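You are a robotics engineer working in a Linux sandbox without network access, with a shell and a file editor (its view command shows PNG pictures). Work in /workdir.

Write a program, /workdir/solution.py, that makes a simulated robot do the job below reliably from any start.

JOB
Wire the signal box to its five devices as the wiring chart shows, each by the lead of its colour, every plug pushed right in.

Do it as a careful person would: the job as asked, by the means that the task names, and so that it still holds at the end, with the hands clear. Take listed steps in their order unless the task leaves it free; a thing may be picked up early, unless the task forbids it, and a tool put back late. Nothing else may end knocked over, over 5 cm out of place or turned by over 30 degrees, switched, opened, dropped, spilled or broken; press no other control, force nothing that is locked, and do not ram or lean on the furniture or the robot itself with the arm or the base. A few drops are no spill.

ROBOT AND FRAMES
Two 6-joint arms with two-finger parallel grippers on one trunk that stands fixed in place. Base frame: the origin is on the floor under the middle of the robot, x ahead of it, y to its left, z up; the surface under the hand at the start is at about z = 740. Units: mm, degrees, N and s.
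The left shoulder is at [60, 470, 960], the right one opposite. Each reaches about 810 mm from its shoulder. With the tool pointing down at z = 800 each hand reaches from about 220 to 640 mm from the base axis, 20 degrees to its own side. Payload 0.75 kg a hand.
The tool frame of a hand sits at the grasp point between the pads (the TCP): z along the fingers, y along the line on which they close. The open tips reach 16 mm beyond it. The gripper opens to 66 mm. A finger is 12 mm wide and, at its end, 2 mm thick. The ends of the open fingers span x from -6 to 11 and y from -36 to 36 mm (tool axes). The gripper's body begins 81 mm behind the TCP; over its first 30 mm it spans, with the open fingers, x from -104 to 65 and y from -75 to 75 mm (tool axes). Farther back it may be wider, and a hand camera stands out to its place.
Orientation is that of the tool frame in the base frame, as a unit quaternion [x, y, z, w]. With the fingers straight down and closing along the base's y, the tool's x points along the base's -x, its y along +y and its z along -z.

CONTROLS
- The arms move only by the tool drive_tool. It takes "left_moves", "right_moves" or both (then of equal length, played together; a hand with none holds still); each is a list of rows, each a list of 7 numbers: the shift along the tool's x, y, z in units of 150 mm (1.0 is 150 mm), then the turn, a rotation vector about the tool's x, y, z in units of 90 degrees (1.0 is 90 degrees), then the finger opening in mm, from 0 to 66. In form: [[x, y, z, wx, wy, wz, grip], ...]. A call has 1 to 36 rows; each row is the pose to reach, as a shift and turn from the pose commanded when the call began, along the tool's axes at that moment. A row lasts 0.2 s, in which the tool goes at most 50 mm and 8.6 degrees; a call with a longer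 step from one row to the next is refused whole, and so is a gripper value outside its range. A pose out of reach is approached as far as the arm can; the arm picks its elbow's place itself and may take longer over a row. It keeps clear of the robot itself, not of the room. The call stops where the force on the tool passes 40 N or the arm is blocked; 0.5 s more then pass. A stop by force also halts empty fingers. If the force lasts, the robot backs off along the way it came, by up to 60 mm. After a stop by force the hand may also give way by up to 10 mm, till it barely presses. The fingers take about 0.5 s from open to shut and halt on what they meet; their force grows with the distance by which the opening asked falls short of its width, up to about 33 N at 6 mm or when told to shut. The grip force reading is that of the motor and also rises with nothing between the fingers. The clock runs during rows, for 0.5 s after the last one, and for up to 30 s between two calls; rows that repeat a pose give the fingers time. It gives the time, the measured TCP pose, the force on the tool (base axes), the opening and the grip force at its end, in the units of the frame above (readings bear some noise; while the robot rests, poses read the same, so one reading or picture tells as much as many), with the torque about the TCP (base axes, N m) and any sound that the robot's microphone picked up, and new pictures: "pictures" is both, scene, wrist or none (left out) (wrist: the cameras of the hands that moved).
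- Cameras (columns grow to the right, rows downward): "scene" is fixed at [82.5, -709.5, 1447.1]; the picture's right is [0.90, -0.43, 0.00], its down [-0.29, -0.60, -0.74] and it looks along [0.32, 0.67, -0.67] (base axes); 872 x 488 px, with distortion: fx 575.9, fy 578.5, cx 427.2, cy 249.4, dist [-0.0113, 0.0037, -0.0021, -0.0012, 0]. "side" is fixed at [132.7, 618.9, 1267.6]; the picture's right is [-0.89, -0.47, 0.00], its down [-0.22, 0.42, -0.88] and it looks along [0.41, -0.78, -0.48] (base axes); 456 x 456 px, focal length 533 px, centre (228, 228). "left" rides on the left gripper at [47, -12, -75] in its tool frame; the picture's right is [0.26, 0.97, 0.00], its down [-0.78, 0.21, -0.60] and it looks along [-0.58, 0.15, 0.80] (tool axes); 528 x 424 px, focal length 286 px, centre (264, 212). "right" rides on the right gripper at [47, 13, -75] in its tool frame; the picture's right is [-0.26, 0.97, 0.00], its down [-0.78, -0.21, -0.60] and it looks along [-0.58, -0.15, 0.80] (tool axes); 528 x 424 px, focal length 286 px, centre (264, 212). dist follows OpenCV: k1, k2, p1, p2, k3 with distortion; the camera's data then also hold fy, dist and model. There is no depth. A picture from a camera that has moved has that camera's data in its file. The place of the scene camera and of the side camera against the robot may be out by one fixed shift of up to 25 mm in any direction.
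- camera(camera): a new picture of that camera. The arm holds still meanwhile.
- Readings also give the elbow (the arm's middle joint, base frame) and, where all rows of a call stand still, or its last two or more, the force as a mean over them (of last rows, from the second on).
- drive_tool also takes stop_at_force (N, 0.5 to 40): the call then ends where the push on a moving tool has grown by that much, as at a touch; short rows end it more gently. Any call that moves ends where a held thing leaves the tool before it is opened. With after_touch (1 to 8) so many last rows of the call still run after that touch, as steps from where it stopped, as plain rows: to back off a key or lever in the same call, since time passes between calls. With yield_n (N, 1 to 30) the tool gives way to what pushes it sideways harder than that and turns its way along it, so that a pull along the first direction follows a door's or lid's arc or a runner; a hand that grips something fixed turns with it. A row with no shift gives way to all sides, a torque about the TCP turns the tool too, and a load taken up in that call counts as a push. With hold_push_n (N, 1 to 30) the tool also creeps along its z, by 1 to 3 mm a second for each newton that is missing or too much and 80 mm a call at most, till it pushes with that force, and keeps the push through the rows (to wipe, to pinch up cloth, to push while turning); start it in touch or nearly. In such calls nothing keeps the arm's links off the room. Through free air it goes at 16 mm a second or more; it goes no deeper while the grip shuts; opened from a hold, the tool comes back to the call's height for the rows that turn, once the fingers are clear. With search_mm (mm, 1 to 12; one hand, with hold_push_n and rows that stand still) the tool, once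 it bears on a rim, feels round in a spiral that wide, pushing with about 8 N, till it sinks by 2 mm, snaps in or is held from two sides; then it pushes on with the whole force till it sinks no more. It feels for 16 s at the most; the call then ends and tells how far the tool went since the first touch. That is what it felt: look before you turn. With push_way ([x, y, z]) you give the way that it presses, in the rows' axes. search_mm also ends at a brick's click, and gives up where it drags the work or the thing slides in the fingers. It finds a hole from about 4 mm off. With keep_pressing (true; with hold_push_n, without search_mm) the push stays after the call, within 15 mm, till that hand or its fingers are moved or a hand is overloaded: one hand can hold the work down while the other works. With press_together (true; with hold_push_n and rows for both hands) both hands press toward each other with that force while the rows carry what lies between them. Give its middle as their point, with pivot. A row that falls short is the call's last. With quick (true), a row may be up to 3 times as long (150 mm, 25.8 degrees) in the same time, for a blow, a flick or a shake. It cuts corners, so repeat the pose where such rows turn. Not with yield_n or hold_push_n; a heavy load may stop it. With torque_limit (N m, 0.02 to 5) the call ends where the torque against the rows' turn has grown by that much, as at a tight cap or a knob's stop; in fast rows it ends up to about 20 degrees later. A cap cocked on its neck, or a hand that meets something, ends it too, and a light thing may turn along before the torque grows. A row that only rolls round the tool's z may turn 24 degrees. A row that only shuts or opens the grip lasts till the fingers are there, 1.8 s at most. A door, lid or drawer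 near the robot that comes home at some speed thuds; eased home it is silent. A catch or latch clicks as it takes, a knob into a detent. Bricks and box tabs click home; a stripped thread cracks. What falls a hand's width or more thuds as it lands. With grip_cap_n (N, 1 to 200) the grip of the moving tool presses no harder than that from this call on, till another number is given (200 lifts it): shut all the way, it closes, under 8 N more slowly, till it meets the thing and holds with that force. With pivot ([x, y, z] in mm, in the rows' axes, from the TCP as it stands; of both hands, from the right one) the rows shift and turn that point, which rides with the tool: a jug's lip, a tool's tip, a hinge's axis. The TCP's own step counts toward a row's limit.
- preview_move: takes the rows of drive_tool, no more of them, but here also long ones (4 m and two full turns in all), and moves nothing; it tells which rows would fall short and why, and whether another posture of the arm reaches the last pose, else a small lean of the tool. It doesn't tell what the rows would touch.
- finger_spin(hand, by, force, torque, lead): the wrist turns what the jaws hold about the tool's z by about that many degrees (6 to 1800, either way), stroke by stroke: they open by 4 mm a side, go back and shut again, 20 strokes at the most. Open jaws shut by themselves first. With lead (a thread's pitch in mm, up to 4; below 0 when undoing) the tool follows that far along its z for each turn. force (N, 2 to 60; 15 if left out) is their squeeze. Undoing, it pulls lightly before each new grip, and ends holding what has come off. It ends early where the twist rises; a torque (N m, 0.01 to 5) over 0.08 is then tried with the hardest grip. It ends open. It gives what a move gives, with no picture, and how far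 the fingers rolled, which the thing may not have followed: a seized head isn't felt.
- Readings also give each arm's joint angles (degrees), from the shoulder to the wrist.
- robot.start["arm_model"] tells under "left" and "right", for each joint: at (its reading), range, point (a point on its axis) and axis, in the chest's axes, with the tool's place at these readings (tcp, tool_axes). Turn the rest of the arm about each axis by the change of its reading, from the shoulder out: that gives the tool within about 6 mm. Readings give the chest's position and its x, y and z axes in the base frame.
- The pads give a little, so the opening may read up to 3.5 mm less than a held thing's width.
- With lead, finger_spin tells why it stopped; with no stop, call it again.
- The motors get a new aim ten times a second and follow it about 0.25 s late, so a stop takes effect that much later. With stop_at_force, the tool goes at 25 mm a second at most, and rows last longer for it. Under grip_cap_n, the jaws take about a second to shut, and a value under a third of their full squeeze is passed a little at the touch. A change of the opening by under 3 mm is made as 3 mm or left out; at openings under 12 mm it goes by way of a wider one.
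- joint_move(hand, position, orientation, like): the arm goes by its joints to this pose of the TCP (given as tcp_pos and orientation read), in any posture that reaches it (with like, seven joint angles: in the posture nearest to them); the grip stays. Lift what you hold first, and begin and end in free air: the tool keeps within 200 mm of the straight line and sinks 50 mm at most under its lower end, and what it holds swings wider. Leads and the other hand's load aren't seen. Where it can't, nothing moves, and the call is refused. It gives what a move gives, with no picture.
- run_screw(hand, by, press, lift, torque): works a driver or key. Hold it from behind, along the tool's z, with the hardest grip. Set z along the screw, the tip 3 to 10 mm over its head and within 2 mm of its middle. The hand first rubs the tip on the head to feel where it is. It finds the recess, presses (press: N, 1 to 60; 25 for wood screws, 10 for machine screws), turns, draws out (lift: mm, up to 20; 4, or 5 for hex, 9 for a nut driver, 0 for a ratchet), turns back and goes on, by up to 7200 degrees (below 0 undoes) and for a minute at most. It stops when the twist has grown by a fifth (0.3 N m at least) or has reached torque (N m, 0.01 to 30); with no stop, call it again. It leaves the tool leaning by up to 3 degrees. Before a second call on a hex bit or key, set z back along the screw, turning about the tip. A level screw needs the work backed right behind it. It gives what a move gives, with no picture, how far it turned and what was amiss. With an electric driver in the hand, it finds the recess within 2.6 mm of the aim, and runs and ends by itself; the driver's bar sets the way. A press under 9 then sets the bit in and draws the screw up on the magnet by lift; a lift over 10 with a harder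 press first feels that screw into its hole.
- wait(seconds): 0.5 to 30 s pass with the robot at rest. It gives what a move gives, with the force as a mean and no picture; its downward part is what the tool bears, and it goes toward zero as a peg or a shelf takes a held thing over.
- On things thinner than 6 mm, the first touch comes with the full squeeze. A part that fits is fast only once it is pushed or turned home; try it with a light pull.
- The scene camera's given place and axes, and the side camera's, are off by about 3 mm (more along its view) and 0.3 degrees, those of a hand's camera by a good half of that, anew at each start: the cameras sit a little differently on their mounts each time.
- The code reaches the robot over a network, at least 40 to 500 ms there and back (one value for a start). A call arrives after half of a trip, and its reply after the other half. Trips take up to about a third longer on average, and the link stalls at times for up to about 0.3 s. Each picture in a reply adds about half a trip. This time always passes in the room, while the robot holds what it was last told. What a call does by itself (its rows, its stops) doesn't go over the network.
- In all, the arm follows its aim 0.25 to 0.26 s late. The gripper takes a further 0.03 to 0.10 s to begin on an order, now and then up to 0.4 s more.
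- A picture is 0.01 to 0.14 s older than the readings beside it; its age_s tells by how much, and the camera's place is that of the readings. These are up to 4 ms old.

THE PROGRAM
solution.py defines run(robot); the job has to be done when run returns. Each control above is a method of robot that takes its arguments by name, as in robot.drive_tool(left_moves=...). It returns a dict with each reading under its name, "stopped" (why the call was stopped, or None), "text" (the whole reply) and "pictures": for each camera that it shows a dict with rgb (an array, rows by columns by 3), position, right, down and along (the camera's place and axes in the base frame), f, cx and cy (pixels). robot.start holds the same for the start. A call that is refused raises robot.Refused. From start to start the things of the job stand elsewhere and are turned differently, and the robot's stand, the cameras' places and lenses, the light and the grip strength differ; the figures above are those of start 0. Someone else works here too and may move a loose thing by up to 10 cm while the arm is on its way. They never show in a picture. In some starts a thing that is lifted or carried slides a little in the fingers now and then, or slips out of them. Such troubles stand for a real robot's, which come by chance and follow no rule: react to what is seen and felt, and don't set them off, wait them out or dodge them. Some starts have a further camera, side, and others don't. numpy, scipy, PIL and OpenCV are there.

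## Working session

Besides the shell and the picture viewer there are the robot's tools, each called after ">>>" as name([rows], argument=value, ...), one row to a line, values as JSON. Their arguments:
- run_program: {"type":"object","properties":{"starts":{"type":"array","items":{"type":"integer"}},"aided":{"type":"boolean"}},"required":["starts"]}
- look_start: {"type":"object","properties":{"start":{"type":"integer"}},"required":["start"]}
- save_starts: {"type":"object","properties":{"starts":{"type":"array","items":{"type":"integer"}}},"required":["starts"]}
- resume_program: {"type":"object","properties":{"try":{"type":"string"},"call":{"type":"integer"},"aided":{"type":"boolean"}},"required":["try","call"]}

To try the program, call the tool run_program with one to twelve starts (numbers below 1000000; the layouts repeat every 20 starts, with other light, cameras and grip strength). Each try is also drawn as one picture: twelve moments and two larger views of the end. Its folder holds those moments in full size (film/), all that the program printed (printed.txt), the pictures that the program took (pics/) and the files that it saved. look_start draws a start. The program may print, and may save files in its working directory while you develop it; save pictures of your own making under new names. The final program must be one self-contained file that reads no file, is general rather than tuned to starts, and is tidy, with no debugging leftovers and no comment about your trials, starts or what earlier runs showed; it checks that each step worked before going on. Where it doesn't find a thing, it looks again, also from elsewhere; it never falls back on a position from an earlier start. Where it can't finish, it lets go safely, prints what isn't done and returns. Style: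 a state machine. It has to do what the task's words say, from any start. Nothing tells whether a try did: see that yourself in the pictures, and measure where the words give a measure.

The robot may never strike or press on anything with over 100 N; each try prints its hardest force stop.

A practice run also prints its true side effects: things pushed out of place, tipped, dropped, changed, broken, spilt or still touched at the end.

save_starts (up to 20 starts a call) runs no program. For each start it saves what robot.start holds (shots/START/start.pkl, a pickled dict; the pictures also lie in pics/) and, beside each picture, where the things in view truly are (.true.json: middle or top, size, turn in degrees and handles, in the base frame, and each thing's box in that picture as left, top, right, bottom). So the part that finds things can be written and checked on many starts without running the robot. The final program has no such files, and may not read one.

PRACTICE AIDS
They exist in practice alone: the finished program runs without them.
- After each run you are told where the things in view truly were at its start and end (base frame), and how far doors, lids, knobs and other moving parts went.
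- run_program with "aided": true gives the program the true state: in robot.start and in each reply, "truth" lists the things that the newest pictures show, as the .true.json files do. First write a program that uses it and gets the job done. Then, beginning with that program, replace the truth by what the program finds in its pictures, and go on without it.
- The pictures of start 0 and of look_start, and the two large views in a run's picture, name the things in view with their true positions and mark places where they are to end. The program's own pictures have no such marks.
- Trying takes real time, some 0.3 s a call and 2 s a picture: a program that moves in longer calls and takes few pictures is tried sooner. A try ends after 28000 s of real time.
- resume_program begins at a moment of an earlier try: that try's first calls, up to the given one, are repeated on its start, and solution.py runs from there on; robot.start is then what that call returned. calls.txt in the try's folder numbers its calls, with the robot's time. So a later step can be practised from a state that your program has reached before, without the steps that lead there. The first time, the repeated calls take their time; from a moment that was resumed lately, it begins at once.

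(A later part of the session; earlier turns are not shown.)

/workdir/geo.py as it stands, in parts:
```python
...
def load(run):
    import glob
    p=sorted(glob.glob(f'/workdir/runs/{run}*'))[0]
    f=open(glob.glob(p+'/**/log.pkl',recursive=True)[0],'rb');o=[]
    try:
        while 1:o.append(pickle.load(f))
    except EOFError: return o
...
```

View /workdir/v/z.png

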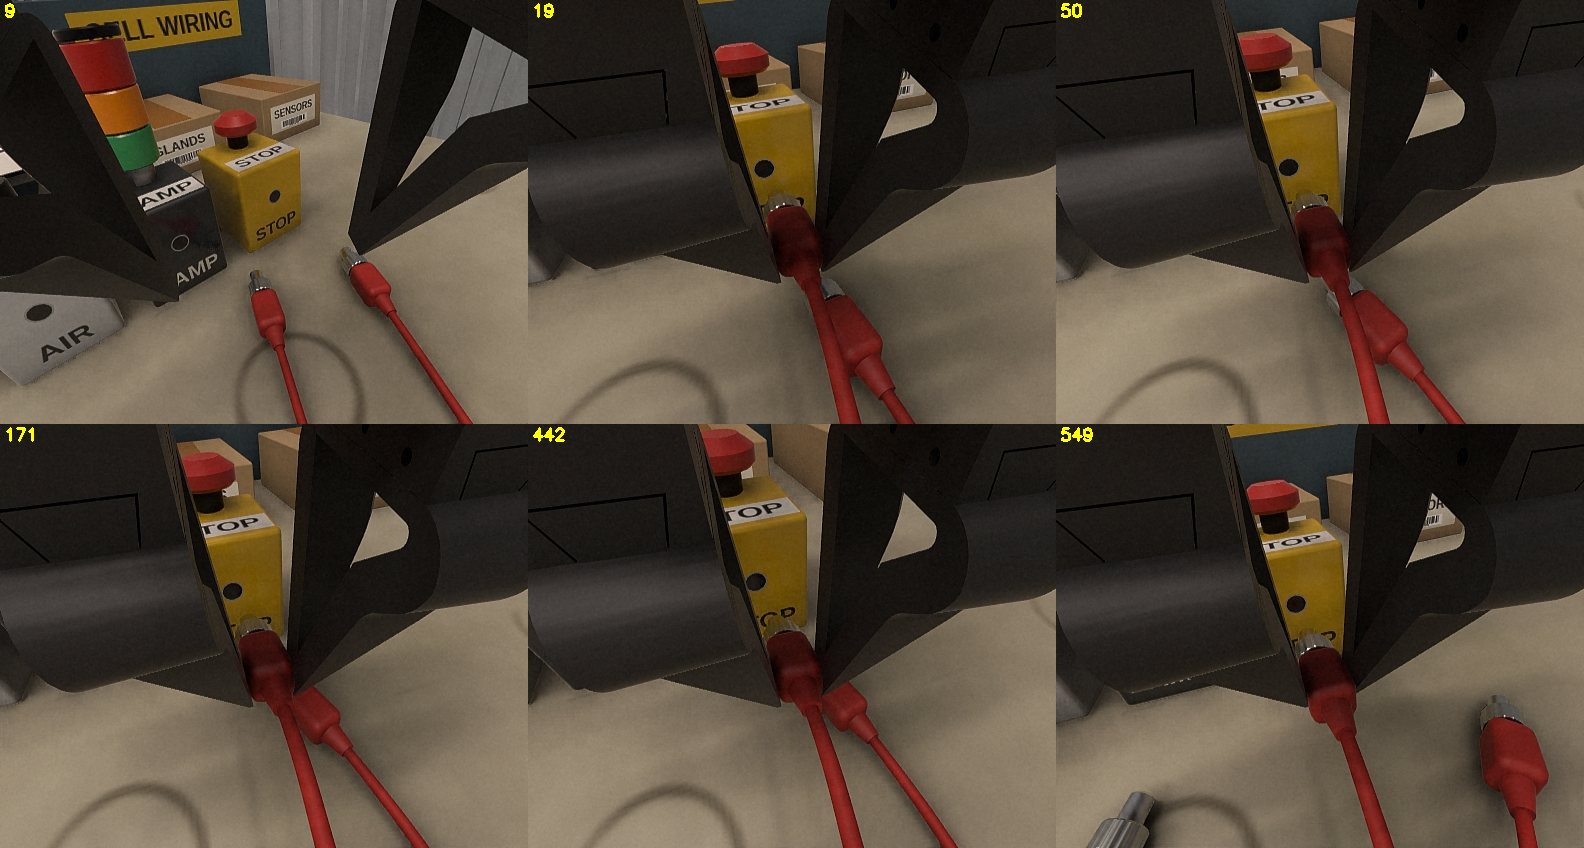

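```bash
cd /workdir && cat > tr.py <<'E'
import pickle,sys,numpy as np
np.set_printoptions(precision=1,suppress=True,linewidth=220,sign=' ')
T=pickle.load(open('runs/%s/trace.pkl'%sys.argv[1],'rb'))
R=[tuple(map(int,a.split('-'))) for a in sys.argv[2:]]
for t in T:
    if any(a<=t['n']<=b for a,b in R): print(t['n'],'p',t['p'],'e',t['e'],'er',t['er'],'F',t['F'],'pr',None if t['press'] is None else round(float(np.linalg.norm(t['press']))),'tip',t['tip'],'w',t['w'],'S' if t['snap'] else '')
E
python tr.py 012_start0 741-750 712-736 846-868; python - <<'E'
import pickle,numpy as np
np.set_printoptions(precision=1,suppress=True,linewidth=220,sign=' ')
for r in '0 1 14'.split():
    T=pickle.load(open('runs/012_start%s/trace.pkl'%r,'rb'))
    for t in T:
        if t['press'] is not None and t['press'][2]<-4: print(r,t['n'],t['side'][0],t['p'],'e',t['e'],'F',t['F'],'w',t['w'])
E
```

```text
712 p [ 483.3 -365.7  791.8] e [-1.5  1.1 -0.5] er [ 0.3  0.5 -0. ] F [-6.2 -1.4  2.4] pr None tip [ -27.7 -284.5   -0.8] w 15.0 
713 p [ 493.9 -365.2  791.5] e [ 0.6  0.3  0.4] er [ 0.7 -0.2 -0.4] F [-6.7 -1.3  0.8] pr None tip [-14.4   0.2   0.5] w 15.0 
714 p [ 499.9 -365.2  791.5] e [-0.   0.4  0.4] er [ 0.6  0.2 -0.5] F [-6.7 -0.9  0.3] pr None tip [-9.1  0.2  0.2] w 15.0 
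715 p [ 504.9 -365.2  791.5] e [ 0.1 -0.1 -1. ] er [ 0.7  0.3 -0.3] F [-6.5 -1.1  2.2] pr None tip [-3.9 -0.2 -1.2] w 15.0 
716 p [ 511.9 -365.2  791.5] e [-1.   0.2  0.7] er [ 0.8  0.  -0.6] F [-6.7 -2.4  1.3] pr None tip [ 2.  -0.1  0.7] w 15.0 
717 p [ 511.9 -365.2  791.5] e [ 1.1  0.4  1.4] er [ 0.7  0.1 -0.5] F [-13.2  -2.7   1.4] pr 6 tip [ 4.1  0.1  1.3] w 14.8 
718 p [ 513.9 -365.   792.9] e [ 0.8 -0.2 -0.1] er [ 0.6  0.3 -0.3] F [-21.6  -2.7   1.3] pr 12 tip [ 5.8 -0.2  1. ] w 14.8 
719 p [ 515.7 -365.   792.9] e [-0.1  0.1 -0.2] er [ 0.6  0.5 -0.5] F [-27.1  -3.1   1.8] pr 16 tip [ 6.7 -0.   0.7] w 14.8 
720 p [ 516.6 -365.   792.9] e [-0.6 -0.1 -0.2] er [ 0.5  0.5 -0.1] F [-25.1  -1.6   3.2] pr 20 tip [ 7.   0.   0.8] w 14.8 
721 p [ 516.9 -365.   792.9] e [-0.8 -0.2 -0.3] er [ 0.3  0.5  0. ] F [-24.5  -0.7   1.7] pr 23 tip [ 7.2 -0.   0.7] w 14.8 
722 p [ 517.  -365.   792.9] e [-0.7 -0.6 -0.2] er [ 0.3  0.4  0.1] F [-29.1  -0.5   1.6] pr 26 tip [ 7.4 -0.4  0.9] w 14.8 
723 p [ 517.3 -365.   792.9] e [-0.6 -0.7 -0.3] er [ 0.2  0.3 -0.1] F [-30.3  -0.2   1.8] pr 29 tip [ 7.8 -0.6  0.9] w 14.8 
726 p [ 501.2 -366.1  835.1] e [ 1.2 -1.5  2.8] er [ 0.5  0.1 -0.5] F [ 7.6  2.8 -4.5] pr None tip [-6.6 -2.7 45.8] w 25.7 
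727 p [ 479.3 -365.7  867.7] e [ 1.8 -1.2  1.7] er [ 0.6 -0.  -0.3] F [ 6.9  2.1 -3.2] pr None tip [-27.7  -2.6  78.2] w 65.8 
728 p [ 502.  -365.7  834.8] e [-3.1 -1.1 -3.1] er [ 0.5  1.1 -0.2] F [-6.7 -2.1  2.3] pr None tip [-10.1  -2.5  39.9] w 25.7 
729 p [ 507.8 -365.7  818.8] e [-1.   1.  -0.4] er [ 0.5  0.6  0.2] F [-6.6 -1.3  2.1] pr None tip [-2.1 -0.1 26.9] w 25.7 
730 p [ 511.2 -365.7  809.4] e [-0.3  0.7 -0.4] er [ 0.2  0.6  0.2] F [-5.7 -1.1  2.8] pr None tip [ 2.  -0.5 17.5] w 25.7 
731 p [ 516.  -365.7  796.3] e [-0.6  0.2  0.6] er [ 0.3  0.4 -0.2] F [-7.2 -0.9  2.8] pr None tip [ 6.5 -1.2  5.5] w 25.7 
732 p [ 517.4 -365.7  792.5] e [ 0.   0.5 -0.7] er [ 0.2  0.6 -0.2] F [-5.6 -1.7  2.8] pr None tip [ 8.5 -1.   0.3] w 25.7 
735 p [ 519.1 -364.8  791.8] e [ 2.8  0.3 -0. ] er [ 0.2  0.2 -0.5] F [-16.9  -1.6  -0.2] pr 12 tip [ 9.5  1.1 -0.2] w 14.8 
736 p [ 522.8 -364.8  791.8] e [ 1.  -0.   0.2] er [ 0.4  0.3 -0.2] F [-29.   -3.5   3.9] pr 16 tip [11.4  1.  -0. ] w 14.8 S
741 p [ 461.9 -493.6  838.4] e [ 1.6  1.8 -1.2] er [ 0.8  0.  -0.2] F [-4.3 -0.4  1. ] pr None tip [ -61.3 -153.    45.4] w 65.8 
742 p [ 470.4 -502.8  800.8] e [-0.8 -0.   1. ] er [ 0.9  0.3 -0.3] F [-5.3  0.9  1.5] pr None tip [ -56.7 -165.1    9.8] w 25.7 
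743 p [ 473.9 -507.5  784.8] e [-0.6  1.  -1.2] er [ 0.7  0.5 -0.2] F [-5.2  0.5  2.4] pr None tip [ -52.9 -168.7   -8.4] w 25.7 
744 p [ 476.  -510.2  775.4] e [-0.1  0.7 -0.3] er [ 0.6  0.6 -0.4] F [-5.8  0.6  3.1] pr None tip [ -50.5 -171.8  -16.8] w 25.7 
745 p [ 478.9 -514.   762.3] e [ 1.7  0.1 -0.5] er [ 0.7  0.4 -0.6] F [-6.6  0.2  3.2] pr None tip [ -45.9 -176.3  -30.2] w 25.7 
746 p [ 479.7 -515.1  758.5] e [-0.   2.3  1. ] er [ 0.6  0.3 -0.6] F [  1.1   3.5  14.6] pr 5 tip [ -46.7 -175.2  -32.4] w 25.9 
749 p [ 477.4 -513.2  759.9] e [ 1.2 -0.9  1.1] er [ 0.1 -0.2 -0.2] F [ 6.4  0.9 -3.7] pr None tip [ -47.8 -176.7  -30.8] w 15.0 
750 p [ 478.6 -514.2  825. ] e [ 0.8 -0.2  0.3] er [-0.1 -0.5 -0.4] F [-0.9  0.2 -5.1] pr None tip [ -47.1 -176.9   33.8] w 15.0 
846 p [497.1 -39.3 791.4] e [ 0.9  0.4 -0.8] er [-0.5 -0.7  0.3] F [ -8.8 -10.8   1.2] pr None tip [-14.    0.5  -0.4] w 15.0 
847 p [503.1 -39.3 791.4] e [ 0.1 -0.5  0.8] er [-0.5 -0.6  0. ] F [ -9.3 -10.5   2.2] pr None tip [-8.8 -0.6  1.2] w 15.0 
848 p [508.1 -39.3 791.4] e [-0.3  0.2 -1.3] er [-0.5 -0.6  0.3] F [-10.6 -12.    1.5] pr None tip [-4.2  0.3 -0.9] w 15.0 
849 p [515.1 -39.3 791.4] e [-1.4  0.8  1.1] er [-0.5 -0.6 -0. ] F [-12.1 -13.3   2.9] pr None tip [ 1.7  0.7  1.4] w 15.0 
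850 p [514.7 -39.3 791.4] e [ 0.8  0.5  0.9] er [-0.5 -0.8  0.2] F [-8.5 -3.5  2.5] pr 6 tip [ 3.6  0.5  1.4] w 15.0 
851 p [516.7 -39.3 791.4] e [ 1.8  0.6  0.9] er [-0.8 -1.1  0.3] F [-20.8 -11.    0.6] pr 11 tip [ 6.6  0.6  1.6] w 15.0 
852 p [519.6 -38.7 793. ] e [-0.2  0.3 -0.8] er [-0.6 -0.8  0.1] F [-24.1 -13.6   1.3] pr 12 tip [ 7.5  0.8  1.2] w 15.0 
853 p [520.6 -38.7 793. ] e [-0.5  0.5 -0.8] er [-0.9 -0.8  0.3] F [-29.6 -14.9   1.6] pr 16 tip [ 8.1  1.1  1.3] w 14.8 
854 p [521.2 -38.7 793. ] e [-1.3  0.5 -0.7] er [-0.6 -0.6  0.4] F [-18.6  -1.1  -7.7] pr 20 tip [ 7.9  1.2  1.3] w 14.8 
855 p [521.  -38.7 793. ] e [-0.9  0.6  0.2] er [-0.6 -0.3  0.6] F [-27.5  -9.1  -9.9] pr 23 tip [ 8.1  1.5  2. ] w 14.8 
859 p [503.8 -37.8 835.7] e [ 0.2  3.3  6.1] er [ 0.7 -0.6  0.5] F [ 9.2 11.3 -2. ] pr None tip [-7.9  5.2 50.9] w 25.7 
860 p [479.  -40.3 867.7] e [ 0.9  1.2  2.1] er [ 0.5 -0.5  0.1] F [ 8.7 10.9 -1.4] pr None tip [-32.3   1.4  77.8] w 65.8 
861 p [503.9 -40.3 834.8] e [ 0.   0.4  5. ] er [ 0.3 -0.3  0.2] F [ -9.8 -11.2  -1.1] pr None tip [-8.3  0.6 47.7] w 25.7 
862 p [509.7 -40.3 818.8] e [-0.9 -1.9  0.5] er [-0.2  0.1  0.1] F [ -8.8 -10.6   1.4] pr None tip [-3.4 -1.9 27. ] w 25.7 
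863 p [513.1 -40.3 809.4] e [-1.  -0.1 -0.2] er [-0.2  0.1  0. ] F [-9.7 -9.9  2. ] pr None tip [-0.1 -0.1 17. ] w 25.7 
864 p [517.9 -40.3 796.3] e [ 0.1  1.  -0.4] er [-0.1 -0.1 -0.1] F [ -8.9 -10.4   1.6] pr None tip [ 5.8  0.9  3.6] w 25.7 
865 p [519.3 -40.3 792.5] e [-0.3 -0.3 -1.5] er [-0.2  0.  -0. ] F [-0.1  0.6  2.2] pr None tip [ 6.7 -0.3 -1.2] w 25.7 
868 p [520.  -40.4 790.7] e [ 2.9  0.8 -0.4] er [ 0.1 -0.2  0.1] F [-23.3 -13.6   0.9] pr 12 tip [11.8  0.8 -0.2] w 15.0 S
0 14 r [ 489.7 -387.6  758.5] e [-1.2 -0.2  3. ] F [-16.7  -1.2  19.1] w 26.7
0 458 r [ 439.9 -190.9  758.5] e [-2.  -1.8  0.2] F [-15.2 -10.3  16.5] w 25.5
0 480 r [ 431.6 -268.9  758.5] e [-0.3 -0.1  0.3] F [-1.2  1.9 16.5] w 25.4
0 515 r [456.8 -18.4 758.5] e [ 0.1  0.7  0.5] F [-6.2 -6.9 12.3] w 25.6
0 544 r [ 440.9 -462.1  758.5] e [ 2.5  1.4  4.7] F [  1.1   1.5  14.6] w 25.4
0 591 l [ 496.1  168.4  758.5] e [-3.6 -0.7 -1.4] F [-10.6   6.   12.1] w 26.4
0 617 l [ 472.2   37.6  758.5] e [-2.2  1.  -0.4] F [-7.7  8.9  9.4] w 24.7
0 643 r [ 451.4 -354.5  758.5] e [-3.9 -1.  -0.2] F [-16.4  -2.6  19.5] w 25.1
0 690 r [445.9 -98.6 758.5] e [-1.1 -1.7 -0.5] F [-12.3 -13.8  13.9] w 25.7
0 707 r [ 436.1 -107.   758.5] e [-2.1 -1.7 -0.3] F [-3.8 -0.1 11.9] w 25.7
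0 746 r [ 479.7 -515.1  758.5] e [-0.   2.3  1. ] F [  1.1   3.5  14.6] w 25.9
0 764 r [ 468.9 -392.9  758.5] e [-1.2 -2.5 -0.1] F [-10.5  -4.2  11.8] w 25.6
0 787 l [ 502.1  229.3  758.5] e [-2.6  0.2 -0.8] F [-3.1 -2.4 11.1] w 25.9
0 804 l [ 409.9   47.2  758.5] e [-1.8  0.8 -0.6] F [-10.6  11.7  12.4] w 25.2
0 822 l [452.1 -14.4 758.5] e [-0.4  0.2  0.2] F [-5.8  7.4  9.2] w 25.6
0 840 r [391.2 -73.  758.5] e [-0.6 -0.6 -0.5] F [  0.5   6.1  14.6] w 25.4
1 15 r [ 469.8 -260.6  758.5] e [-1.9 -0.2 -1.5] F [-1.   0.1 10.6] w 25.8
1 66 r [ 433.9 -436.   758.5] e [-3.7  1.  -2.1] F [-8.  -0.3  6.4] w 25.9
1 83 r [ 449.3 -127.3  758.5] e [-0.9 -2.3 -1.4] F [-10.2  -9.6  10.6] w 25.6
1 105 r [ 435.1 -368.3  758.5] e [-2.3 -0.6 -1.2] F [-8.4 -1.   9.4] w 25.8
1 130 l [ 464.5   77.7  758.5] e [-0.7 -0.3  1.1] F [ 1.1 -3.5 11.6] w 25.8
1 160 r [ 464.1 -328.4  758.5] e [-2.8 -1.  -1.6] F [-1.7  0.4 10. ] w 25.8
1 190 l [ 439.4   18.4  758.5] e [-2.4  0.1  0.7] F [-12.   13.2  12.7] w 26.1
1 208 r [399.1 -22.2 758.5] e [-1.2 -1.7 -2.7] F [-1.  -1.4  9.5] w 25.6
1 232 l [ 395.2  108.   758.5] e [-1.3  0.2  0.2] F [-5.9  8.  11.2] w 26.4
1 256 r [402.4 -82.4 758.5] e [-0.2 -2.8 -2.5] F [  0.9   0.5  11.3] w 25.6
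1 276 r [ 411.5    5.   758.5] e [-0.8 -2.9 -2.1] F [-10.5 -13.1  10.2] w 25.4
1 299 r [ 413.1 -175.3  758.5] e [ 0.9 -1.6  1. ] F [-7.2 -8.1 12.9] w 26.2
1 319 r [ 407.9 -172.4  758.5] e [-0.7 -1.9 -2. ] F [-3.6 -4.1  4.8] w 25.8
1 344 l [ 420.   170.8  758.5] e [-1.9  1.2 -0.1] F [-4.3  2.2 10.4] w 25.4
1 361 l [ 439.3   13.   758.5] e [-2.1  0.6  0.2] F [-9.6 10.8 12.3] w 26.1
1 379 r [437.7 -42.  758.5] e [-0.6 -1.9 -3.8] F [-10.2 -13.8   6.4] w 25.3
1 396 r [ 424.6 -146.   758.5] e [-1.   0.1 -2.4] F [  3.1   5.1  12.6] w 25.6
1 445 r [384.6 -98.1 758.5] e [-1.7 -1.5 -2.2] F [ -6.9 -10.9  11. ] w 25.9
14 15 r [ 443.8 -413.8  758.5] e [-2.5  0.3 -0.8] F [-11.    0.5  11.4] w 25.8
14 37 r [ 427.  -159.   758.5] e [-1.4 -0.9 -0.1] F [-10.4  -8.8  12.2] w 25.2
14 61 r [ 401.5 -296.9  758.5] e [-2.4 -1.  -0.4] F [-12.8  -5.2  16. ] w 25.2
14 85 l [ 414.3   72.6  758.5] e [-2.8  0.4 -0.2] F [-3.7 -0.4 14.4] w 25.4
14 109 r [ 454.9 -349.3  758.5] e [-2.3 -0.3 -0.2] F [-14.2  -4.1  17.2] w 25.4
14 139 l [ 464.3  121.7  758.5] e [-1.5  0.5 -0.4] F [-8.3  5.7 10.1] w 26.4
14 164 r [426.5 -93.2 758.5] e [-1.4 -1.6 -0.7] F [-7.2 -7.7 11.4] w 25.6
14 190 l [456.9  -9.  758.5] e [-1.9  0.2  0.6] F [-11.   11.5  13. ] w 26.0
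14 208 r [421.  -49.3 758.5] e [-1.6  0.2 -0.9] F [-0.9  0.4 12. ] w 25.6
14 232 l [ 451.   184.4  758.5] e [-2.1  0.4 -0.5] F [-6.7  5.4  9.4] w 25.2
14 249 l [ 453.    23.   758.5] e [-1.2  0.5 -1. ] F [-10.6  11.4  11. ] w 26.0
14 267 r [432.9 -46.1 758.5] e [-1.3 -2.5 -2.7] F [  1.9   3.   11.7] w 25.8
14 284 r [405.2 -91.1 758.5] e [-1.5  0.1 -0.6] F [  2.    5.1  10.9] w 26.0
```

```bash
cd /workdir && grep -v "choose\|carry\| plan " runs/012_start1/printed.txt | cut -c1-150; echo; grep -v "carry" runs/012_start14/printed.txt | cut -c1-150 | grep -v "> approach" | head -120
```

```text
  8 r survey    8 calls 17.7s > learn_wiring  540.1612617589637 {'DOOR': 150.4, 'CHUCK': 60.4, 'LAMP': -364.8, 'STOP': -440.0, 'AIR': -289.8, 'BOX': -
 20 r aim       1 calls  0.2s > feel  hole [ 0.  -0.2  0.2] held [-11.6   3.2  12.1] [ 0.4 -4.3  2.6]
 37 r feel     17 calls  0.1s > push  tip [ 5.   1.4  2.6] F [-15.   -2.6   1.8] snap False
 43 r push      6 calls  0.0s > release  tip [ 8.   1.3  2.4] F [-34.7  -3.1   5.8] snap False
      gap AIR 3.7
 47 r release   4 calls  0.5s > grasp  
 54 r grasp     7 calls  0.0s > push  w 15.0
 56 r push      2 calls  0.0s > release  tip [11.3 -1.3  0.4] F [-20.9  -2.8   0.2] snap True
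      gap AIR -0.5
 69 r grasp     8 calls  0.0s > lay_down  w 15.2
 88 r aim       1 calls  0.2s > feel  hole [ 0.  -0.3 -0.1] held [-10.9   0.6  13.1] [ 0.6 -1.2  1. ]
 93 r feel      5 calls  0.0s > push  tip [ 4.7  0.5  0.4] F [-9.9 -2.7  0. ] snap False
 95 r push      2 calls  0.0s > release  tip [ 10.8   0.5   0.4] F [-19.   -4.7  -1.2] snap True
      gap 5 -1.3
110 r aim       1 calls  0.2s > feel  hole [ 0.   0.2 -0.3] held [-11.5   0.4  13.3] [ 0.3 -1.1  0.1]
116 r feel      6 calls  0.0s > push  tip [ 6.9  0.8  0.1] F [-20.7   0.6   3.2] snap False
118 r push      2 calls  0.0s > release  tip [ 11.7   0.9   0. ] F [-28.1  -2.3   2.3] snap True
      gap STOP -1.1
135 l aim       1 calls  0.2s > feel  hole [ 0.   0.   0.1] held [-9.1 -0.4 15.4] [ 0.2 -1.  -0.7]
147 l feel     12 calls  0.1s > push  tip [ 6.1 -0.3 -0.9] F [-15.1   6.    0.3] snap False
149 l push      2 calls  0.0s > release  tip [11.7 -0.2 -1. ] F [-19.4   4.7  -0.6] snap True
      gap DOOR -1.0
165 r aim       1 calls  0.2s > feel  hole [ 0.  -0.4 -0.1] held [-12.3   1.   12.9] [ 0.4 -1.8  2.2]
177 r feel     12 calls  0.1s > push  tip [ 4.6  1.  -0. ] F [-13.6  -3.9   2.6] snap False
179 r push      2 calls  0.0s > release  tip [11.4  1.4 -0.2] F [-16.4  -2.1  -0.2] snap True
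      gap 2 -0.9
193 l grasp     8 calls  0.0s > lay_down  w 14.9
213 r aim       1 calls  0.2s > feel  hole [ 0.   0.1 -0.4] held [-7.9  1.1  9.8] [ 0.2  0.6  1.1]
219 r feel      6 calls  0.0s > push  tip [ 5.5  0.3  0.4] F [-11.7  -1.5   1.7] snap False
221 r push      2 calls  0.0s > release  tip [ 9.1 -0.1  0.4] F [-18.   -3.6  -1.8] snap True
      gap 3 0.1
237 l aim       1 calls  0.2s > feel  hole [ 0. -0.  0.] held [-10.2   0.2  14.6] [-0.  -1.5  1.1]
242 l feel      5 calls  0.0s > push  tip [ 5.1 -0.2 -0. ] F [-3.7 -0.6  0.1] snap False
245 l push      3 calls  0.0s > release  tip [ 11.6   1.1   0.7] F [ -3.4 -11.6  -7.1] snap True
      gap CHUCK -2.2
261 r grasp    10 calls  0.1s > lay_down  w 2.7
281 r aim       1 calls  0.2s > feel  hole [ 0.   0.  -0.2] held [-11.9   0.6  12.4] [ 0.6 -0.7 -0.8]
286 r feel      5 calls  0.0s > push  tip [ 5.   0.3  1. ] F [-12.1  -1.1   1.1] snap False
289 r push      3 calls  0.0s > release  tip [ 11.7   0.2   0.3] F [-31.   -2.7   1.5] snap True
      gap LAMP -1.8
304 r grasp    10 calls  0.1s > lay_down  w 2.9
324 r aim       1 calls  0.2s > feel  hole [ 0.  -0.   0.1] held [-10.5   0.6  12.2] [ 0.5 -0.7 -0.6]
330 r feel      6 calls  0.0s > push  tip [ 5.9  0.2 -0.1] F [-14.9  -4.4  -0.4] snap False
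332 r push      2 calls  0.0s > release  tip [ 11.7   0.2   0.1] F [-18.   -4.4  -0.3] snap True
      gap 4 -1.3
347 l grasp     8 calls  0.0s > lay_down  w 14.9
364 l grasp     8 calls  0.1s > lay_down  w 14.9
382 r grasp     8 calls  0.0s > lay_down  w 15.0
401 r aim       1 calls  0.2s > feel  hole [ 0.  -0.3  0.1] held [-11.1  -0.7  12.5] [-0.   0.4  0.1]
406 r feel      5 calls  0.0s > push  tip [ 5.7 -0.7  1.6] F [-9.  -3.3  2.8] snap False
411 r push      5 calls  0.0s > release  tip [ 8.7 -0.1  2.2] F [-1.  -0.4  2.6] snap False
      gap 1 3.5
415 r release   4 calls  0.4s > grasp  
422 r grasp     7 calls  0.0s > push  w 15.0
425 r push      3 calls  0.0s > release  tip [12.9 -0.4  0.1] F [-29.  -11.   -0.5] snap True
      gap 1 -2.0
      gap STOP -1.5
      gap LAMP -1.5
      gap AIR -1.2
      gap 5 -0.9
      gap 4 -1.0
      gap 3 -0.8
      gap 2 None
      gap 2 None
      gap 1 -1.8
      gap CHUCK -0.7
      gap DOOR -1.0
450 r aim       1 calls  0.2s > feel  hole [ 0.   0.1 -0.6] held [-12.1   1.5  12.6] [-0.  -1.1  3.2]
456 r feel      6 calls  0.0s > push  tip [ 6.2  1.   0.9] F [-18.4  -8.    0.2] snap False
461 r push      5 calls  0.0s > release  tip [ 12.1   1.3   0.5] F [-31.6  -6.    0.1] snap True
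      gap 2 -1.3
      gap STOP -1.5
      gap LAMP -1.5
      gap AIR -0.8
      gap 5 -1.1
      gap 4 -1.0
      gap 3 -0.7
      gap 2 -1.4
      gap 1 -1.8
      gap CHUCK -0.9
      gap DOOR -0.6
472 l inspect   7 calls  1.6s > None  
END ['1', '2', '3', '4', '5', 'AIR', 'CHUCK', 'DOOR', 'LAMP', 'STOP'] {'survey': 1, ('AIR', 'looks'): 1, 'AIR': 1, 'aims': 1, ('AIR', 'pushes'): 1, ('

  8 r survey    8 calls 16.9s > learn_wiring  539.3368741845677 {'DOOR': 150.1, 'CHUCK': 60.1, 'LAMP': -364.6, 'STOP': -439.5, 'AIR': -290.0, 'BOX': -
  9 r learn_wiring  1 calls  6.5s > choose  {'4': 'red', 'STOP': 'red', '5': 'orange', 'LAMP': 'orange', '3': 'yellow', 'DOOR': 'yellow', '1': 'green'
 10 r approach  1 calls  0.4s > plan  red->STOP [ 457.  -415.7] -8 own 0.97 bare 0.03 spill 0.04 crowd [ 0.  0.  0.  0.]
 10 r plan      0 calls  0.0s > grasp  tilt 20 where -9.5 spot None
 20 r aim       1 calls  0.1s > feel  hole [ 0.  -0.2  0.1] held [-11.5   0.5  13.8] [ 0.1 -1.1  1.2]
 25 r feel      5 calls  0.0s > push  tip [ 4.3  0.2 -0.3] F [-12.3   1.    0.4] snap False
 27 r push      2 calls  0.0s > release  tip [ 12.2   0.5   0. ] F [-16.8  -0.4  -3. ] snap True
      gap STOP -1.3
 31 r release   4 calls  0.2s > choose  
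 32 r approach  1 calls  0.7s > plan  orange->5 [ 440.3 -157.8] 5 own 0.99 bare 0.01 spill 0.05 crowd [ 0.  0.  0.  0.]
 32 r plan      0 calls  0.0s > grasp  tilt 20 where -9.5 spot None
 42 r aim       1 calls  0.2s > feel  hole [ 0.  -0.3  0.2] held [-10.   -1.   14.4] [ 0.3 -0.2 -0.5]
 48 r feel      6 calls  0.0s > push  tip [ 6.1  0.4  0.1] F [-15.   -3.5  -1.7] snap False
 51 r push      3 calls  0.0s > release  tip [ 12.3   0.2   0. ] F [-26.5  -5.3  -0.7] snap True
      gap 5 -1.4
 55 r release   4 calls  0.4s > choose  
 56 r approach  1 calls  0.6s > plan  blue->AIR [ 414.7 -298.5] -7 own 0.98 bare 0.02 spill 0.04 crowd [ 0.  0.  0.  0.]
 56 r plan      0 calls  0.0s > grasp  tilt 20 where -9.5 spot None
 66 r aim       1 calls  0.1s > feel  hole [ 0.   0.1  0.1] held [-10.8  -0.   14.4] [ 0.4 -0.5  0.7]
 72 r feel      6 calls  0.0s > push  tip [ 6.5  0.9 -0.2] F [-16.1  -1.5  -0.1] snap False
 74 r push      2 calls  0.0s > release  tip [12.   0.7 -0.2] F [-19.6  -2.3  -0.3] snap True
      gap AIR -1.5
 78 r release   4 calls  0.4s > choose  
 80 l approach  2 calls  0.6s > plan  yellow->DOOR [ 427.5   74.4] 8 own 0.99 bare 0.01 spill 0.04 crowd [ 0.  0.  0.  0.]
 80 l plan      0 calls  0.0s > grasp  tilt 20 where -9.5 spot None
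 90 l aim       1 calls  0.2s > feel  hole [ 0.  -0.2  0.2] held [-12.4  -1.2  14.4] [ 0.  -1.   0.3]
 95 l feel      5 calls  0.0s > push  tip [ 4.1  0.3 -0.1] F [-9.   3.5  1. ] snap False
 97 l push      2 calls  0.0s > release  tip [ 11.    0.5   0.2] F [-18.7   5.8   0.1] snap True
      gap DOOR -1.1
101 l release   4 calls  0.4s > choose  
103 r approach  2 calls  0.5s > choose  
104 r approach  1 calls  0.3s > plan  red->4 [ 468.2 -349.3] 0 own 0.97 bare 0.03 spill 0.04 crowd [ 0.  0.  0.  0.]
104 r plan      0 calls  0.0s > grasp  tilt 20 where -9.5 spot None
114 r aim       1 calls  0.2s > feel  hole [ 0.  0.  0.] held [-10.8  -0.4  14.3] [ 0.2 -0.7  0.5]
126 r feel     12 calls  0.1s > push  tip [ 6.4  0.6 -1.1] F [-16.9  -5.6  -0.6] snap False
128 r push      2 calls  0.0s > release  tip [11.6  0.6 -0.7] F [-20.8  -5.8   0.2] snap True
      gap 4 -0.6
132 r release   4 calls  0.5s > choose  
134 l approach  2 calls  0.4s > plan  green->CHUCK [ 477.2  124.8] 14 own 0.95 bare 0.05 spill 0.04 crowd [ 0.  0.  0.  0.]
134 l plan      0 calls  0.0s > grasp  tilt 20 where -9.5 spot None
144 l aim       1 calls  0.2s > feel  hole [ 0.  0. -0.] held [-10.2   0.2  14. ] [-0.  -1.2  1.4]
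150 l feel      6 calls  0.0s > push  tip [ 5.4  0.5 -0.2] F [-17.    8.8  -0.6] snap False
153 l push      3 calls  0.0s > release  tip [ 11.4   1.4   0.1] F [-24.9   8.7  -1.1] snap True
      gap CHUCK -1.6
157 l release   4 calls  0.4s > choose  
159 r approach  2 calls  0.4s > plan  orange->LAMP [437.3 -85.3] 36 own 0.99 bare 0.01 spill 0.05 crowd [ 0.  0.  0.  0.]
159 r plan      0 calls  0.0s > grasp  tilt 20 where -9.5 spot None
169 r aim       1 calls  0.2s > feel  hole [ 0.  -0.1  0. ] held [-10.7   0.9  13.4] [ 0.5 -1.   1.6]
175 r feel      6 calls  0.0s > push  tip [ 5.2  0.5 -0.2] F [-11.3  -0.2  -1.8] snap False
178 r push      3 calls  0.0s > release  tip [ 12.    0.7   0.5] F [-23.   -0.9  -2.7] snap True
      gap LAMP -2.0
182 r release   4 calls  0.4s > choose  
184 l approach  2 calls  0.4s > choose  
185 l approach  1 calls  0.3s > plan  yellow->3 [469.3 -18.3] -37 own 0.99 bare 0.01 spill 0.04 crowd [ 0.  0.  0.  0.]
185 l plan      0 calls  0.0s > grasp  tilt 30 where -9.5 spot [430. -50. 748.]
193 l grasp     8 calls  0.1s > lay_down  w 14.8
201 l lay_down  8 calls  0.7s > choose  
203 r approach  2 calls  0.5s > plan  yellow->3 [430.9 -58.2] -42 own 0.99 bare 0.01 spill 0.05 crowd [ 0.  0.  0.  0.]
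203 r plan      0 calls  0.0s > grasp  tilt 20 where -9.5 spot None
213 r aim       1 calls  0.2s > feel  hole [ 0.  -0.   0.1] held [-10.3   0.2  13.5] [ 0.2 -0.1 -0.3]
218 r feel      5 calls  0.0s > push  tip [ 4.  -0.1  0.2] F [-12.3  -7.    0.7] snap False
220 r push      2 calls  0.0s > release  tip [11.9 -0.2  0.2] F [-15.9  -1.7  -1.1] snap True
      gap 3 -1.3
224 r release   4 calls  0.4s > choose  
225 r approach  1 calls  0.2s > choose  
227 l approach  2 calls  0.3s > plan  green->1 [ 463.2  189.9] 24 own 0.96 bare 0.04 spill 0.02 crowd [ 0.  0.  0.  0.]
227 l plan      0 calls  0.7s > grasp  tilt 20 where -9.5 spot [ 450.   30.  748.]
235 l grasp     8 calls  0.0s > lay_down  w 14.8
243 l lay_down  8 calls  0.3s > choose  
244 l approach  1 calls  0.3s > plan  green->1 [ 463.5   14.9] -38 own 0.95 bare 0.04 spill 0.04 crowd [  0.    0.    0.   28.4]
244 l plan      0 calls  0.0s > grasp  tilt 20 where -9.5 spot [440. -30. 748.]
252 l grasp     8 calls  0.1s > lay_down  w 15.0
260 l lay_down  8 calls  0.4s > choose  
262 r approach  2 calls  0.4s > plan  green->1 [437.4 -55.5] -65 own 0.95 bare 0.05 spill 0.03 crowd [ 0.  0.  0.  0.]
262 r plan      0 calls  0.1s > grasp  tilt 5 where -9.5 spot [ 370. -100.  748.]
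270 r grasp     8 calls  0.0s > lay_down  w 14.8
278 r lay_down  8 calls  0.4s > choose  
279 r approach  1 calls  0.5s > plan  green->1 [ 412.8 -102. ] -55 own 0.94 bare 0.05 spill 0.04 crowd [ 0.  0.  0.  0.]
279 r plan      0 calls  0.0s > grasp  tilt 20 where -9.5 spot None
289 r aim       1 calls  0.2s > feel  hole [ 0.  -0.1  0.1] held [-11.   -0.7  14.3] [ 0.3  0.5 -0.1]
294 r feel      5 calls  0.0s > push  tip [ 5.  -0.7  0.9] F [-10.8  -7.4   0.5] snap False
300 r push      6 calls  0.0s > release  tip [10.9 -0.9  0.1] F [-22.2   5.   -7. ] snap False
      gap 1 3.3
304 r release   4 calls  0.4s > grasp  
311 r grasp     7 calls  0.0s > push  w 14.8
314 r push      3 calls  0.0s > release  tip [12.6 -0.7  1.7] F [-6.9 11.9 -6.4] snap True
      gap 1 -2.4
318 r release   4 calls  0.4s > choose  
319 r approach  1 calls  0.2s > choose  
319 r choose    0 calls  0.0s > search  
323 r search    4 calls  1.0s > choose  
324 r approach  1 calls  0.2s > choose  
324 r choose    0 calls  0.0s > search  
327 r search    3 calls  0.8s > choose  
328 r approach  1 calls  0.2s > choose  
328 r choose    0 calls  0.0s > search  
329 r search    1 calls  0.2s > choose  
330 r approach  1 calls  0.2s > choose  
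330 r choose    0 calls  0.0s > search  
334 r search    4 calls  1.0s > choose  
335 r approach  1 calls  0.3s > choose  
335 r choose    0 calls  0.0s > search  
338 r search    3 calls  1.0s > choose  
339 r approach  1 calls  0.3s > choose  
339 r choose    0 calls  0.0s > search  
340 r search    1 calls  0.4s > choose  
341 r approach  1 calls  0.2s > choose  
341 r choose    0 calls  0.0s > inspect  
      gap STOP -1.2
      gap LAMP -1.7
      gap AIR -1.8
      gap 5 -1.1
      gap 4 -0.5
      gap 3 -1.3
      gap 1 -2.2
      gap CHUCK -0.9
      gap DOOR -1.5
348 l inspect   7 calls  1.6s > None  
Not done: the blue lead is not plugged into 2.
END ['1', '3', '4', '5', 'AIR', 'CHUCK', 'DOOR', 'LAMP', 'STOP'] {'survey': 1, ('STOP', 'looks'): 1, 'STOP': 1, 'aims': 1, ('5', 'looks'): 1, '5': 1, 
```

```bash
cd /workdir && python - <<'E'
from geo import *
L=load('012_start1')
last=None
for i,(n,kw,r) in enumerate(L):
    if 'heard' in r.get('text',''):
        h=[l for l in r['text'].split('\n') if l.startswith('heard')]
        if h and 'nothing' not in h[0]: print(i,h)
    t=[x for x in r.get('truth',[]) if 'blue' in x['name']]
    if t and i>170: print(i,[(x['name'],np.round(x.get('middle',x.get('top'))).tolist()) for x in t if 'plug' in x['name']])
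E
cat geo.py | head -40; sed -n 1,200p runs/012_start1/printed.txt | cut -c1-150 | awk '$1>176 && $1<445' | grep -v "carry\|feel\|push\|aim"
```

```text
56 ['heard: snap']
95 ['heard: snap']
118 ['heard: snap']
149 ['heard: snap']
import numpy as np, cv2, pickle
def proj(c,P):
    P=np.asarray(P,float); d=P-np.array(c['position'])
    x=d@np.array(c['right']);y=d@np.array(c['down']);z=d@np.array(c['along'])
    x=x/z;y=y/z
    if 'dist' in c:
        k1,k2,p1,p2,k3=c['dist'];r2=x*x+y*y;k=1+k1*r2+k2*r2*r2
        x,y=x*k+2*p1*x*y+p2*(r2+2*x*x),y*k+p1*(r2+2*y*y)+2*p2*x*y
    return np.stack([c['f']*x+c['cx'],c.get('fy',c['f'])*y+c['cy']],-1)
def ray(c,uv):
    uv=np.asarray(uv,float)
    x=(uv[...,0]-c['cx'])/c['f'];y=(uv[...,1]-c['cy'])/c.get('fy',c['f'])
    d=x[...,None]*np.array(c['right'])+y[...,None]*np.array(c['down'])+np.array(c['along'])
    return d/np.linalg.norm(d,axis=-1,keepdims=True)
def warp(c,o,u,v,w,h):
    J,I=np.meshgrid(np.arange(w),np.arange(h))
    P=np.array(o)+J[...,None]*np.array(u)+I[...,None]*np.array(v)
    q=proj(c,P).astype(np.float32)
    return cv2.remap(c['rgb'],q[...,0]-.5,q[...,1]-.5,cv2.INTER_CUBIC)
def start(i): return pickle.load(open(f'/workdir/shots/{i}/start.pkl','rb'))
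def save(n,im): cv2.imwrite('/workdir/v/'+n+'.png',np.ascontiguousarray(im[...,::-1]))
def load(run):
    import glob
    p=sorted(glob.glob(f'/workdir/runs/{run}*'))[0]
    f=open(glob.glob(p+'/**/log.pkl',recursive=True)[0],'rb');o=[]
    try:
        while 1:o.append(pickle.load(f))
    except EOFError: return o
def grid(ims,n):
    h=max(i.shape[0] for i in ims);w=max(i.shape[1] for i in ims)
    ims=[np.pad(i,((0,h-i.shape[0]),(0,w-i.shape[1]),(0,0))) for i in ims]
    while len(ims)%n: ims.append(np.zeros_like(ims[0]))
    return np.vstack([np.hstack(ims[i:i+n]) for i in range(0,len(ims),n)])
def up(im,k): return cv2.resize(np.ascontiguousarray(im),None,fx=k,fy=k,interpolation=cv2.INTER_CUBIC if k>1 else cv2.INTER_AREA)
def lab(im,t):
    im=np.ascontiguousarray(im).copy();cv2.putText(im,str(t),(4,16),0,.55,(255,255,0),2);return im
def scatter(series,title='',w=420,h=330):
    im=np.full((h,w,3),255,np.uint8);P=np.vstack([np.c_[x,y] for x,y in series]);lo,hi=np.nanmin(P,0),np.nanmax(P,0);sp=hi-lo+1e-9;lo=lo-.05*sp;hi=hi+.05*sp
    f=lambda x,y:(int(35+(x-lo[0])/(hi[0]-lo[0])*(w-40)),int(h-20-(y-lo[1])/(hi[1]-lo[1])*(h-40)))
    for k in(0,1):
183 r release   4 calls  0.3s > choose  
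183 r choose    0 calls  0.0s > approach  yellow->3 [ 448.1   11.9] -25 own 0.99 bare 0.01 spill 0.04 crowd [ 0.   0.   0.1  0. ]
185 l approach  2 calls  0.4s > plan  yellow->3 [ 450.1   10.5] -36 own 0.99 bare 0.01 spill 0.05 crowd [ 0.  0.  0.  0.]
185 l plan      0 calls  0.0s > grasp  tilt 20 where -9.5 spot [410. -20. 748.]
193 l grasp     8 calls  0.0s > lay_down  w 14.9
201 l lay_down  8 calls  0.9s > choose  
201 l choose    0 calls  0.0s > approach  yellow->3 [404.9 -31.7] -62 own 0.99 bare 0.01 spill 0.04 crowd [ 0.   0.   0.1  1.6]
203 r approach  2 calls  0.6s > plan  yellow->3 [404.7 -32.7] -62 own 0.99 bare 0.01 spill 0.04 crowd [ 0.  0.  0.  0.]
203 r plan      0 calls  0.0s > grasp  tilt 13 where -9.5 spot None
225 r release   4 calls  0.5s > choose  
225 r choose    0 calls  0.0s > approach  green->CHUCK [ 408.6  105.8] -10 own 0.96 bare 0.04 spill 0.04 crowd [  0.    0.    0.1  10.6]
227 l approach  2 calls  0.5s > plan  green->CHUCK [ 408.4  105.9] -9 own 0.96 bare 0.04 spill 0.04 crowd [ 0.  0.  0.  0.]
227 l plan      0 calls  0.0s > grasp  tilt 20 where -9.5 spot None
249 l release   4 calls  0.3s > choose  
249 l choose    0 calls  0.0s > approach  orange->LAMP [429.5 -63.5] 37 own 0.97 bare 0.03 spill 0.04 crowd [ 0.   0.3  0.1  3.6]
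251 r approach  2 calls  0.5s > plan  orange->LAMP [430.3 -61.7] 37 own 0.81 bare 0.01 spill 0.04 crowd [ 35.2   0.    0.    0. ]
251 r plan      0 calls  0.0s > grasp  tilt 20 where -31.0 spot [430. -10. 748.]
261 r grasp    10 calls  0.1s > lay_down  w 2.7
269 r lay_down  8 calls  0.4s > choose  
269 r choose    0 calls  0.0s > approach  red->4 [ 422.  -151.6] 87 own 0.91 bare 0.09 spill 0.05 crowd [ 46.1  46.6   3.   51. ]
270 r approach  1 calls  0.3s > choose  
270 r choose    0 calls  0.0s > approach  orange->LAMP [ 422.    14.1] 44 own 0.99 bare 0.01 spill 0.05 crowd [ 0.   0.   0.1  0. ]
271 r approach  1 calls  0.4s > plan  orange->LAMP [ 421.3   14. ] 43 own 0.99 bare 0.01 spill 0.02 crowd [ 0.  0.  0.  0.]
271 r plan      0 calls  0.0s > grasp  tilt 20 where -9.5 spot None
293 r release   4 calls  0.4s > choose  
293 r choose    0 calls  0.0s > approach  red->4 [ 415.5 -136.5] 94 own 0.53 bare 0.14 spill 0.05 crowd [ 13.9  46.2  38.8  92. ]
294 r approach  1 calls  0.3s > plan  red->4 [ 419. -141.] 80 own 0.62 bare 0.07 spill 0.03 crowd [ 16.8   1.2  54.4  62.1]
294 r plan      0 calls  0.0s > grasp  tilt 20 where -31.0 spot [ 360. -140.  748.]
304 r grasp    10 calls  0.1s > lay_down  w 2.9
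312 r lay_down  8 calls  0.6s > choose  
312 r choose    0 calls  0.0s > approach  red->4 [ 387.8 -188.6] -177 own 0.80 bare 0.14 spill 0.00 crowd [  1.7  73.2   0.1  51.8]
312 r approach  0 calls  0.0s > choose  
312 r choose    0 calls  0.0s > search  
313 r search    1 calls  0.3s > choose  
313 r choose    0 calls  0.0s > approach  red->4 [ 421.3 -174. ] -9 own 0.94 bare 0.06 spill 0.03 crowd [  0.    0.    0.1  27.8]
314 r approach  1 calls  0.3s > plan  red->4 [ 421.1 -174.3] -8 own 0.97 bare 0.03 spill 0.04 crowd [  0.    0.    0.   34.7]
314 r plan      0 calls  0.0s > grasp  tilt 20 where -9.5 spot None
336 r release   4 calls  0.3s > choose  
336 r choose    0 calls  0.0s > search  
338 l search    2 calls  0.4s > choose  
338 l choose    0 calls  0.0s > approach  green->1 [ 430.2  179. ] 41 own 0.93 bare 0.06 spill 0.04 crowd [ 0.  0.  0.  0.]
339 l approach  1 calls  0.3s > plan  green->1 [ 430.1  179.5] 41 own 0.96 bare 0.04 spill 0.04 crowd [ 0.  0.  0.  0.]
339 l plan      0 calls  0.6s > grasp  tilt 20 where -9.5 spot [ 450.   10.  748.]
347 l grasp     8 calls  0.0s > lay_down  w 14.9
355 l lay_down  8 calls  0.3s > choose  
355 l choose    0 calls  0.0s > approach  green->1 [ 453.     6.8] -32 own 0.92 bare 0.07 spill 0.04 crowd [  0.    7.9   0.   31.6]
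356 l approach  1 calls  0.3s > plan  green->1 [ 452.8    5.2] -30 own 0.96 bare 0.04 spill 0.05 crowd [  0.   14.6   0.   30.9]
356 l plan      0 calls  0.0s > grasp  tilt 30 where -9.5 spot [450. -40. 748.]
364 l grasp     8 calls  0.1s > lay_down  w 14.9
372 l lay_down  8 calls  0.3s > choose  
372 l choose    0 calls  0.0s > approach  green->1 [443.6 -49.6] -64 own 0.96 bare 0.03 spill 0.03 crowd [ 0.   0.4  0.1  7.9]
374 r approach  2 calls  0.5s > plan  green->1 [443. -51.] -59 own 0.95 bare 0.05 spill 0.03 crowd [ 0.  0.  0.  0.]
374 r plan      0 calls  0.1s > grasp  tilt 5 where -9.5 spot [ 440. -190.  748.]
382 r grasp     8 calls  0.0s > lay_down  w 15.0
390 r lay_down  8 calls  0.3s > choose  
390 r choose    0 calls  0.0s > approach  green->1 [ 430.4 -155.4] -67 own 0.93 bare 0.07 spill 0.03 crowd [ 0.  0.  0.  0.]
391 r approach  1 calls  0.3s > plan  green->1 [ 430.3 -158. ] -65 own 0.95 bare 0.05 spill 0.04 crowd [ 0.  0.  0.  0.]
391 r plan      0 calls  0.0s > grasp  tilt 20 where -9.5 spot None
415 r release   4 calls  0.4s > grasp  
429 r release   4 calls  0.4s > choose  
429 r choose    0 calls  0.0s > inspect  
437 l inspect   8 calls  1.6s > choose  
437 l choose    0 calls  0.0s > search  
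439 r search    2 calls  0.3s > choose  
439 r choose    0 calls  0.0s > approach  blue->2 [392.1 -86.7] 60 own 0.97 bare 0.03 spill 0.03 crowd [ 0.   0.   0.   0.6]
440 r approach  1 calls  0.3s > plan  blue->2 [391.3 -86.6] 60 own 0.97 bare 0.03 spill 0.04 crowd [ 0.  0.  0.  0.]
440 r plan      0 calls  0.0s > grasp  tilt 20 where -9.5 spot NoneAttributeError: 'NoneType' object has no attribute 'rint'

The above exception was the direct cause of the following exception:

Traceback (most recent call last):
  File "<stdin>", line 9, in <module>
TypeError: loop of ufunc does not support argument 0 of type NoneType which has no callable rint method
```

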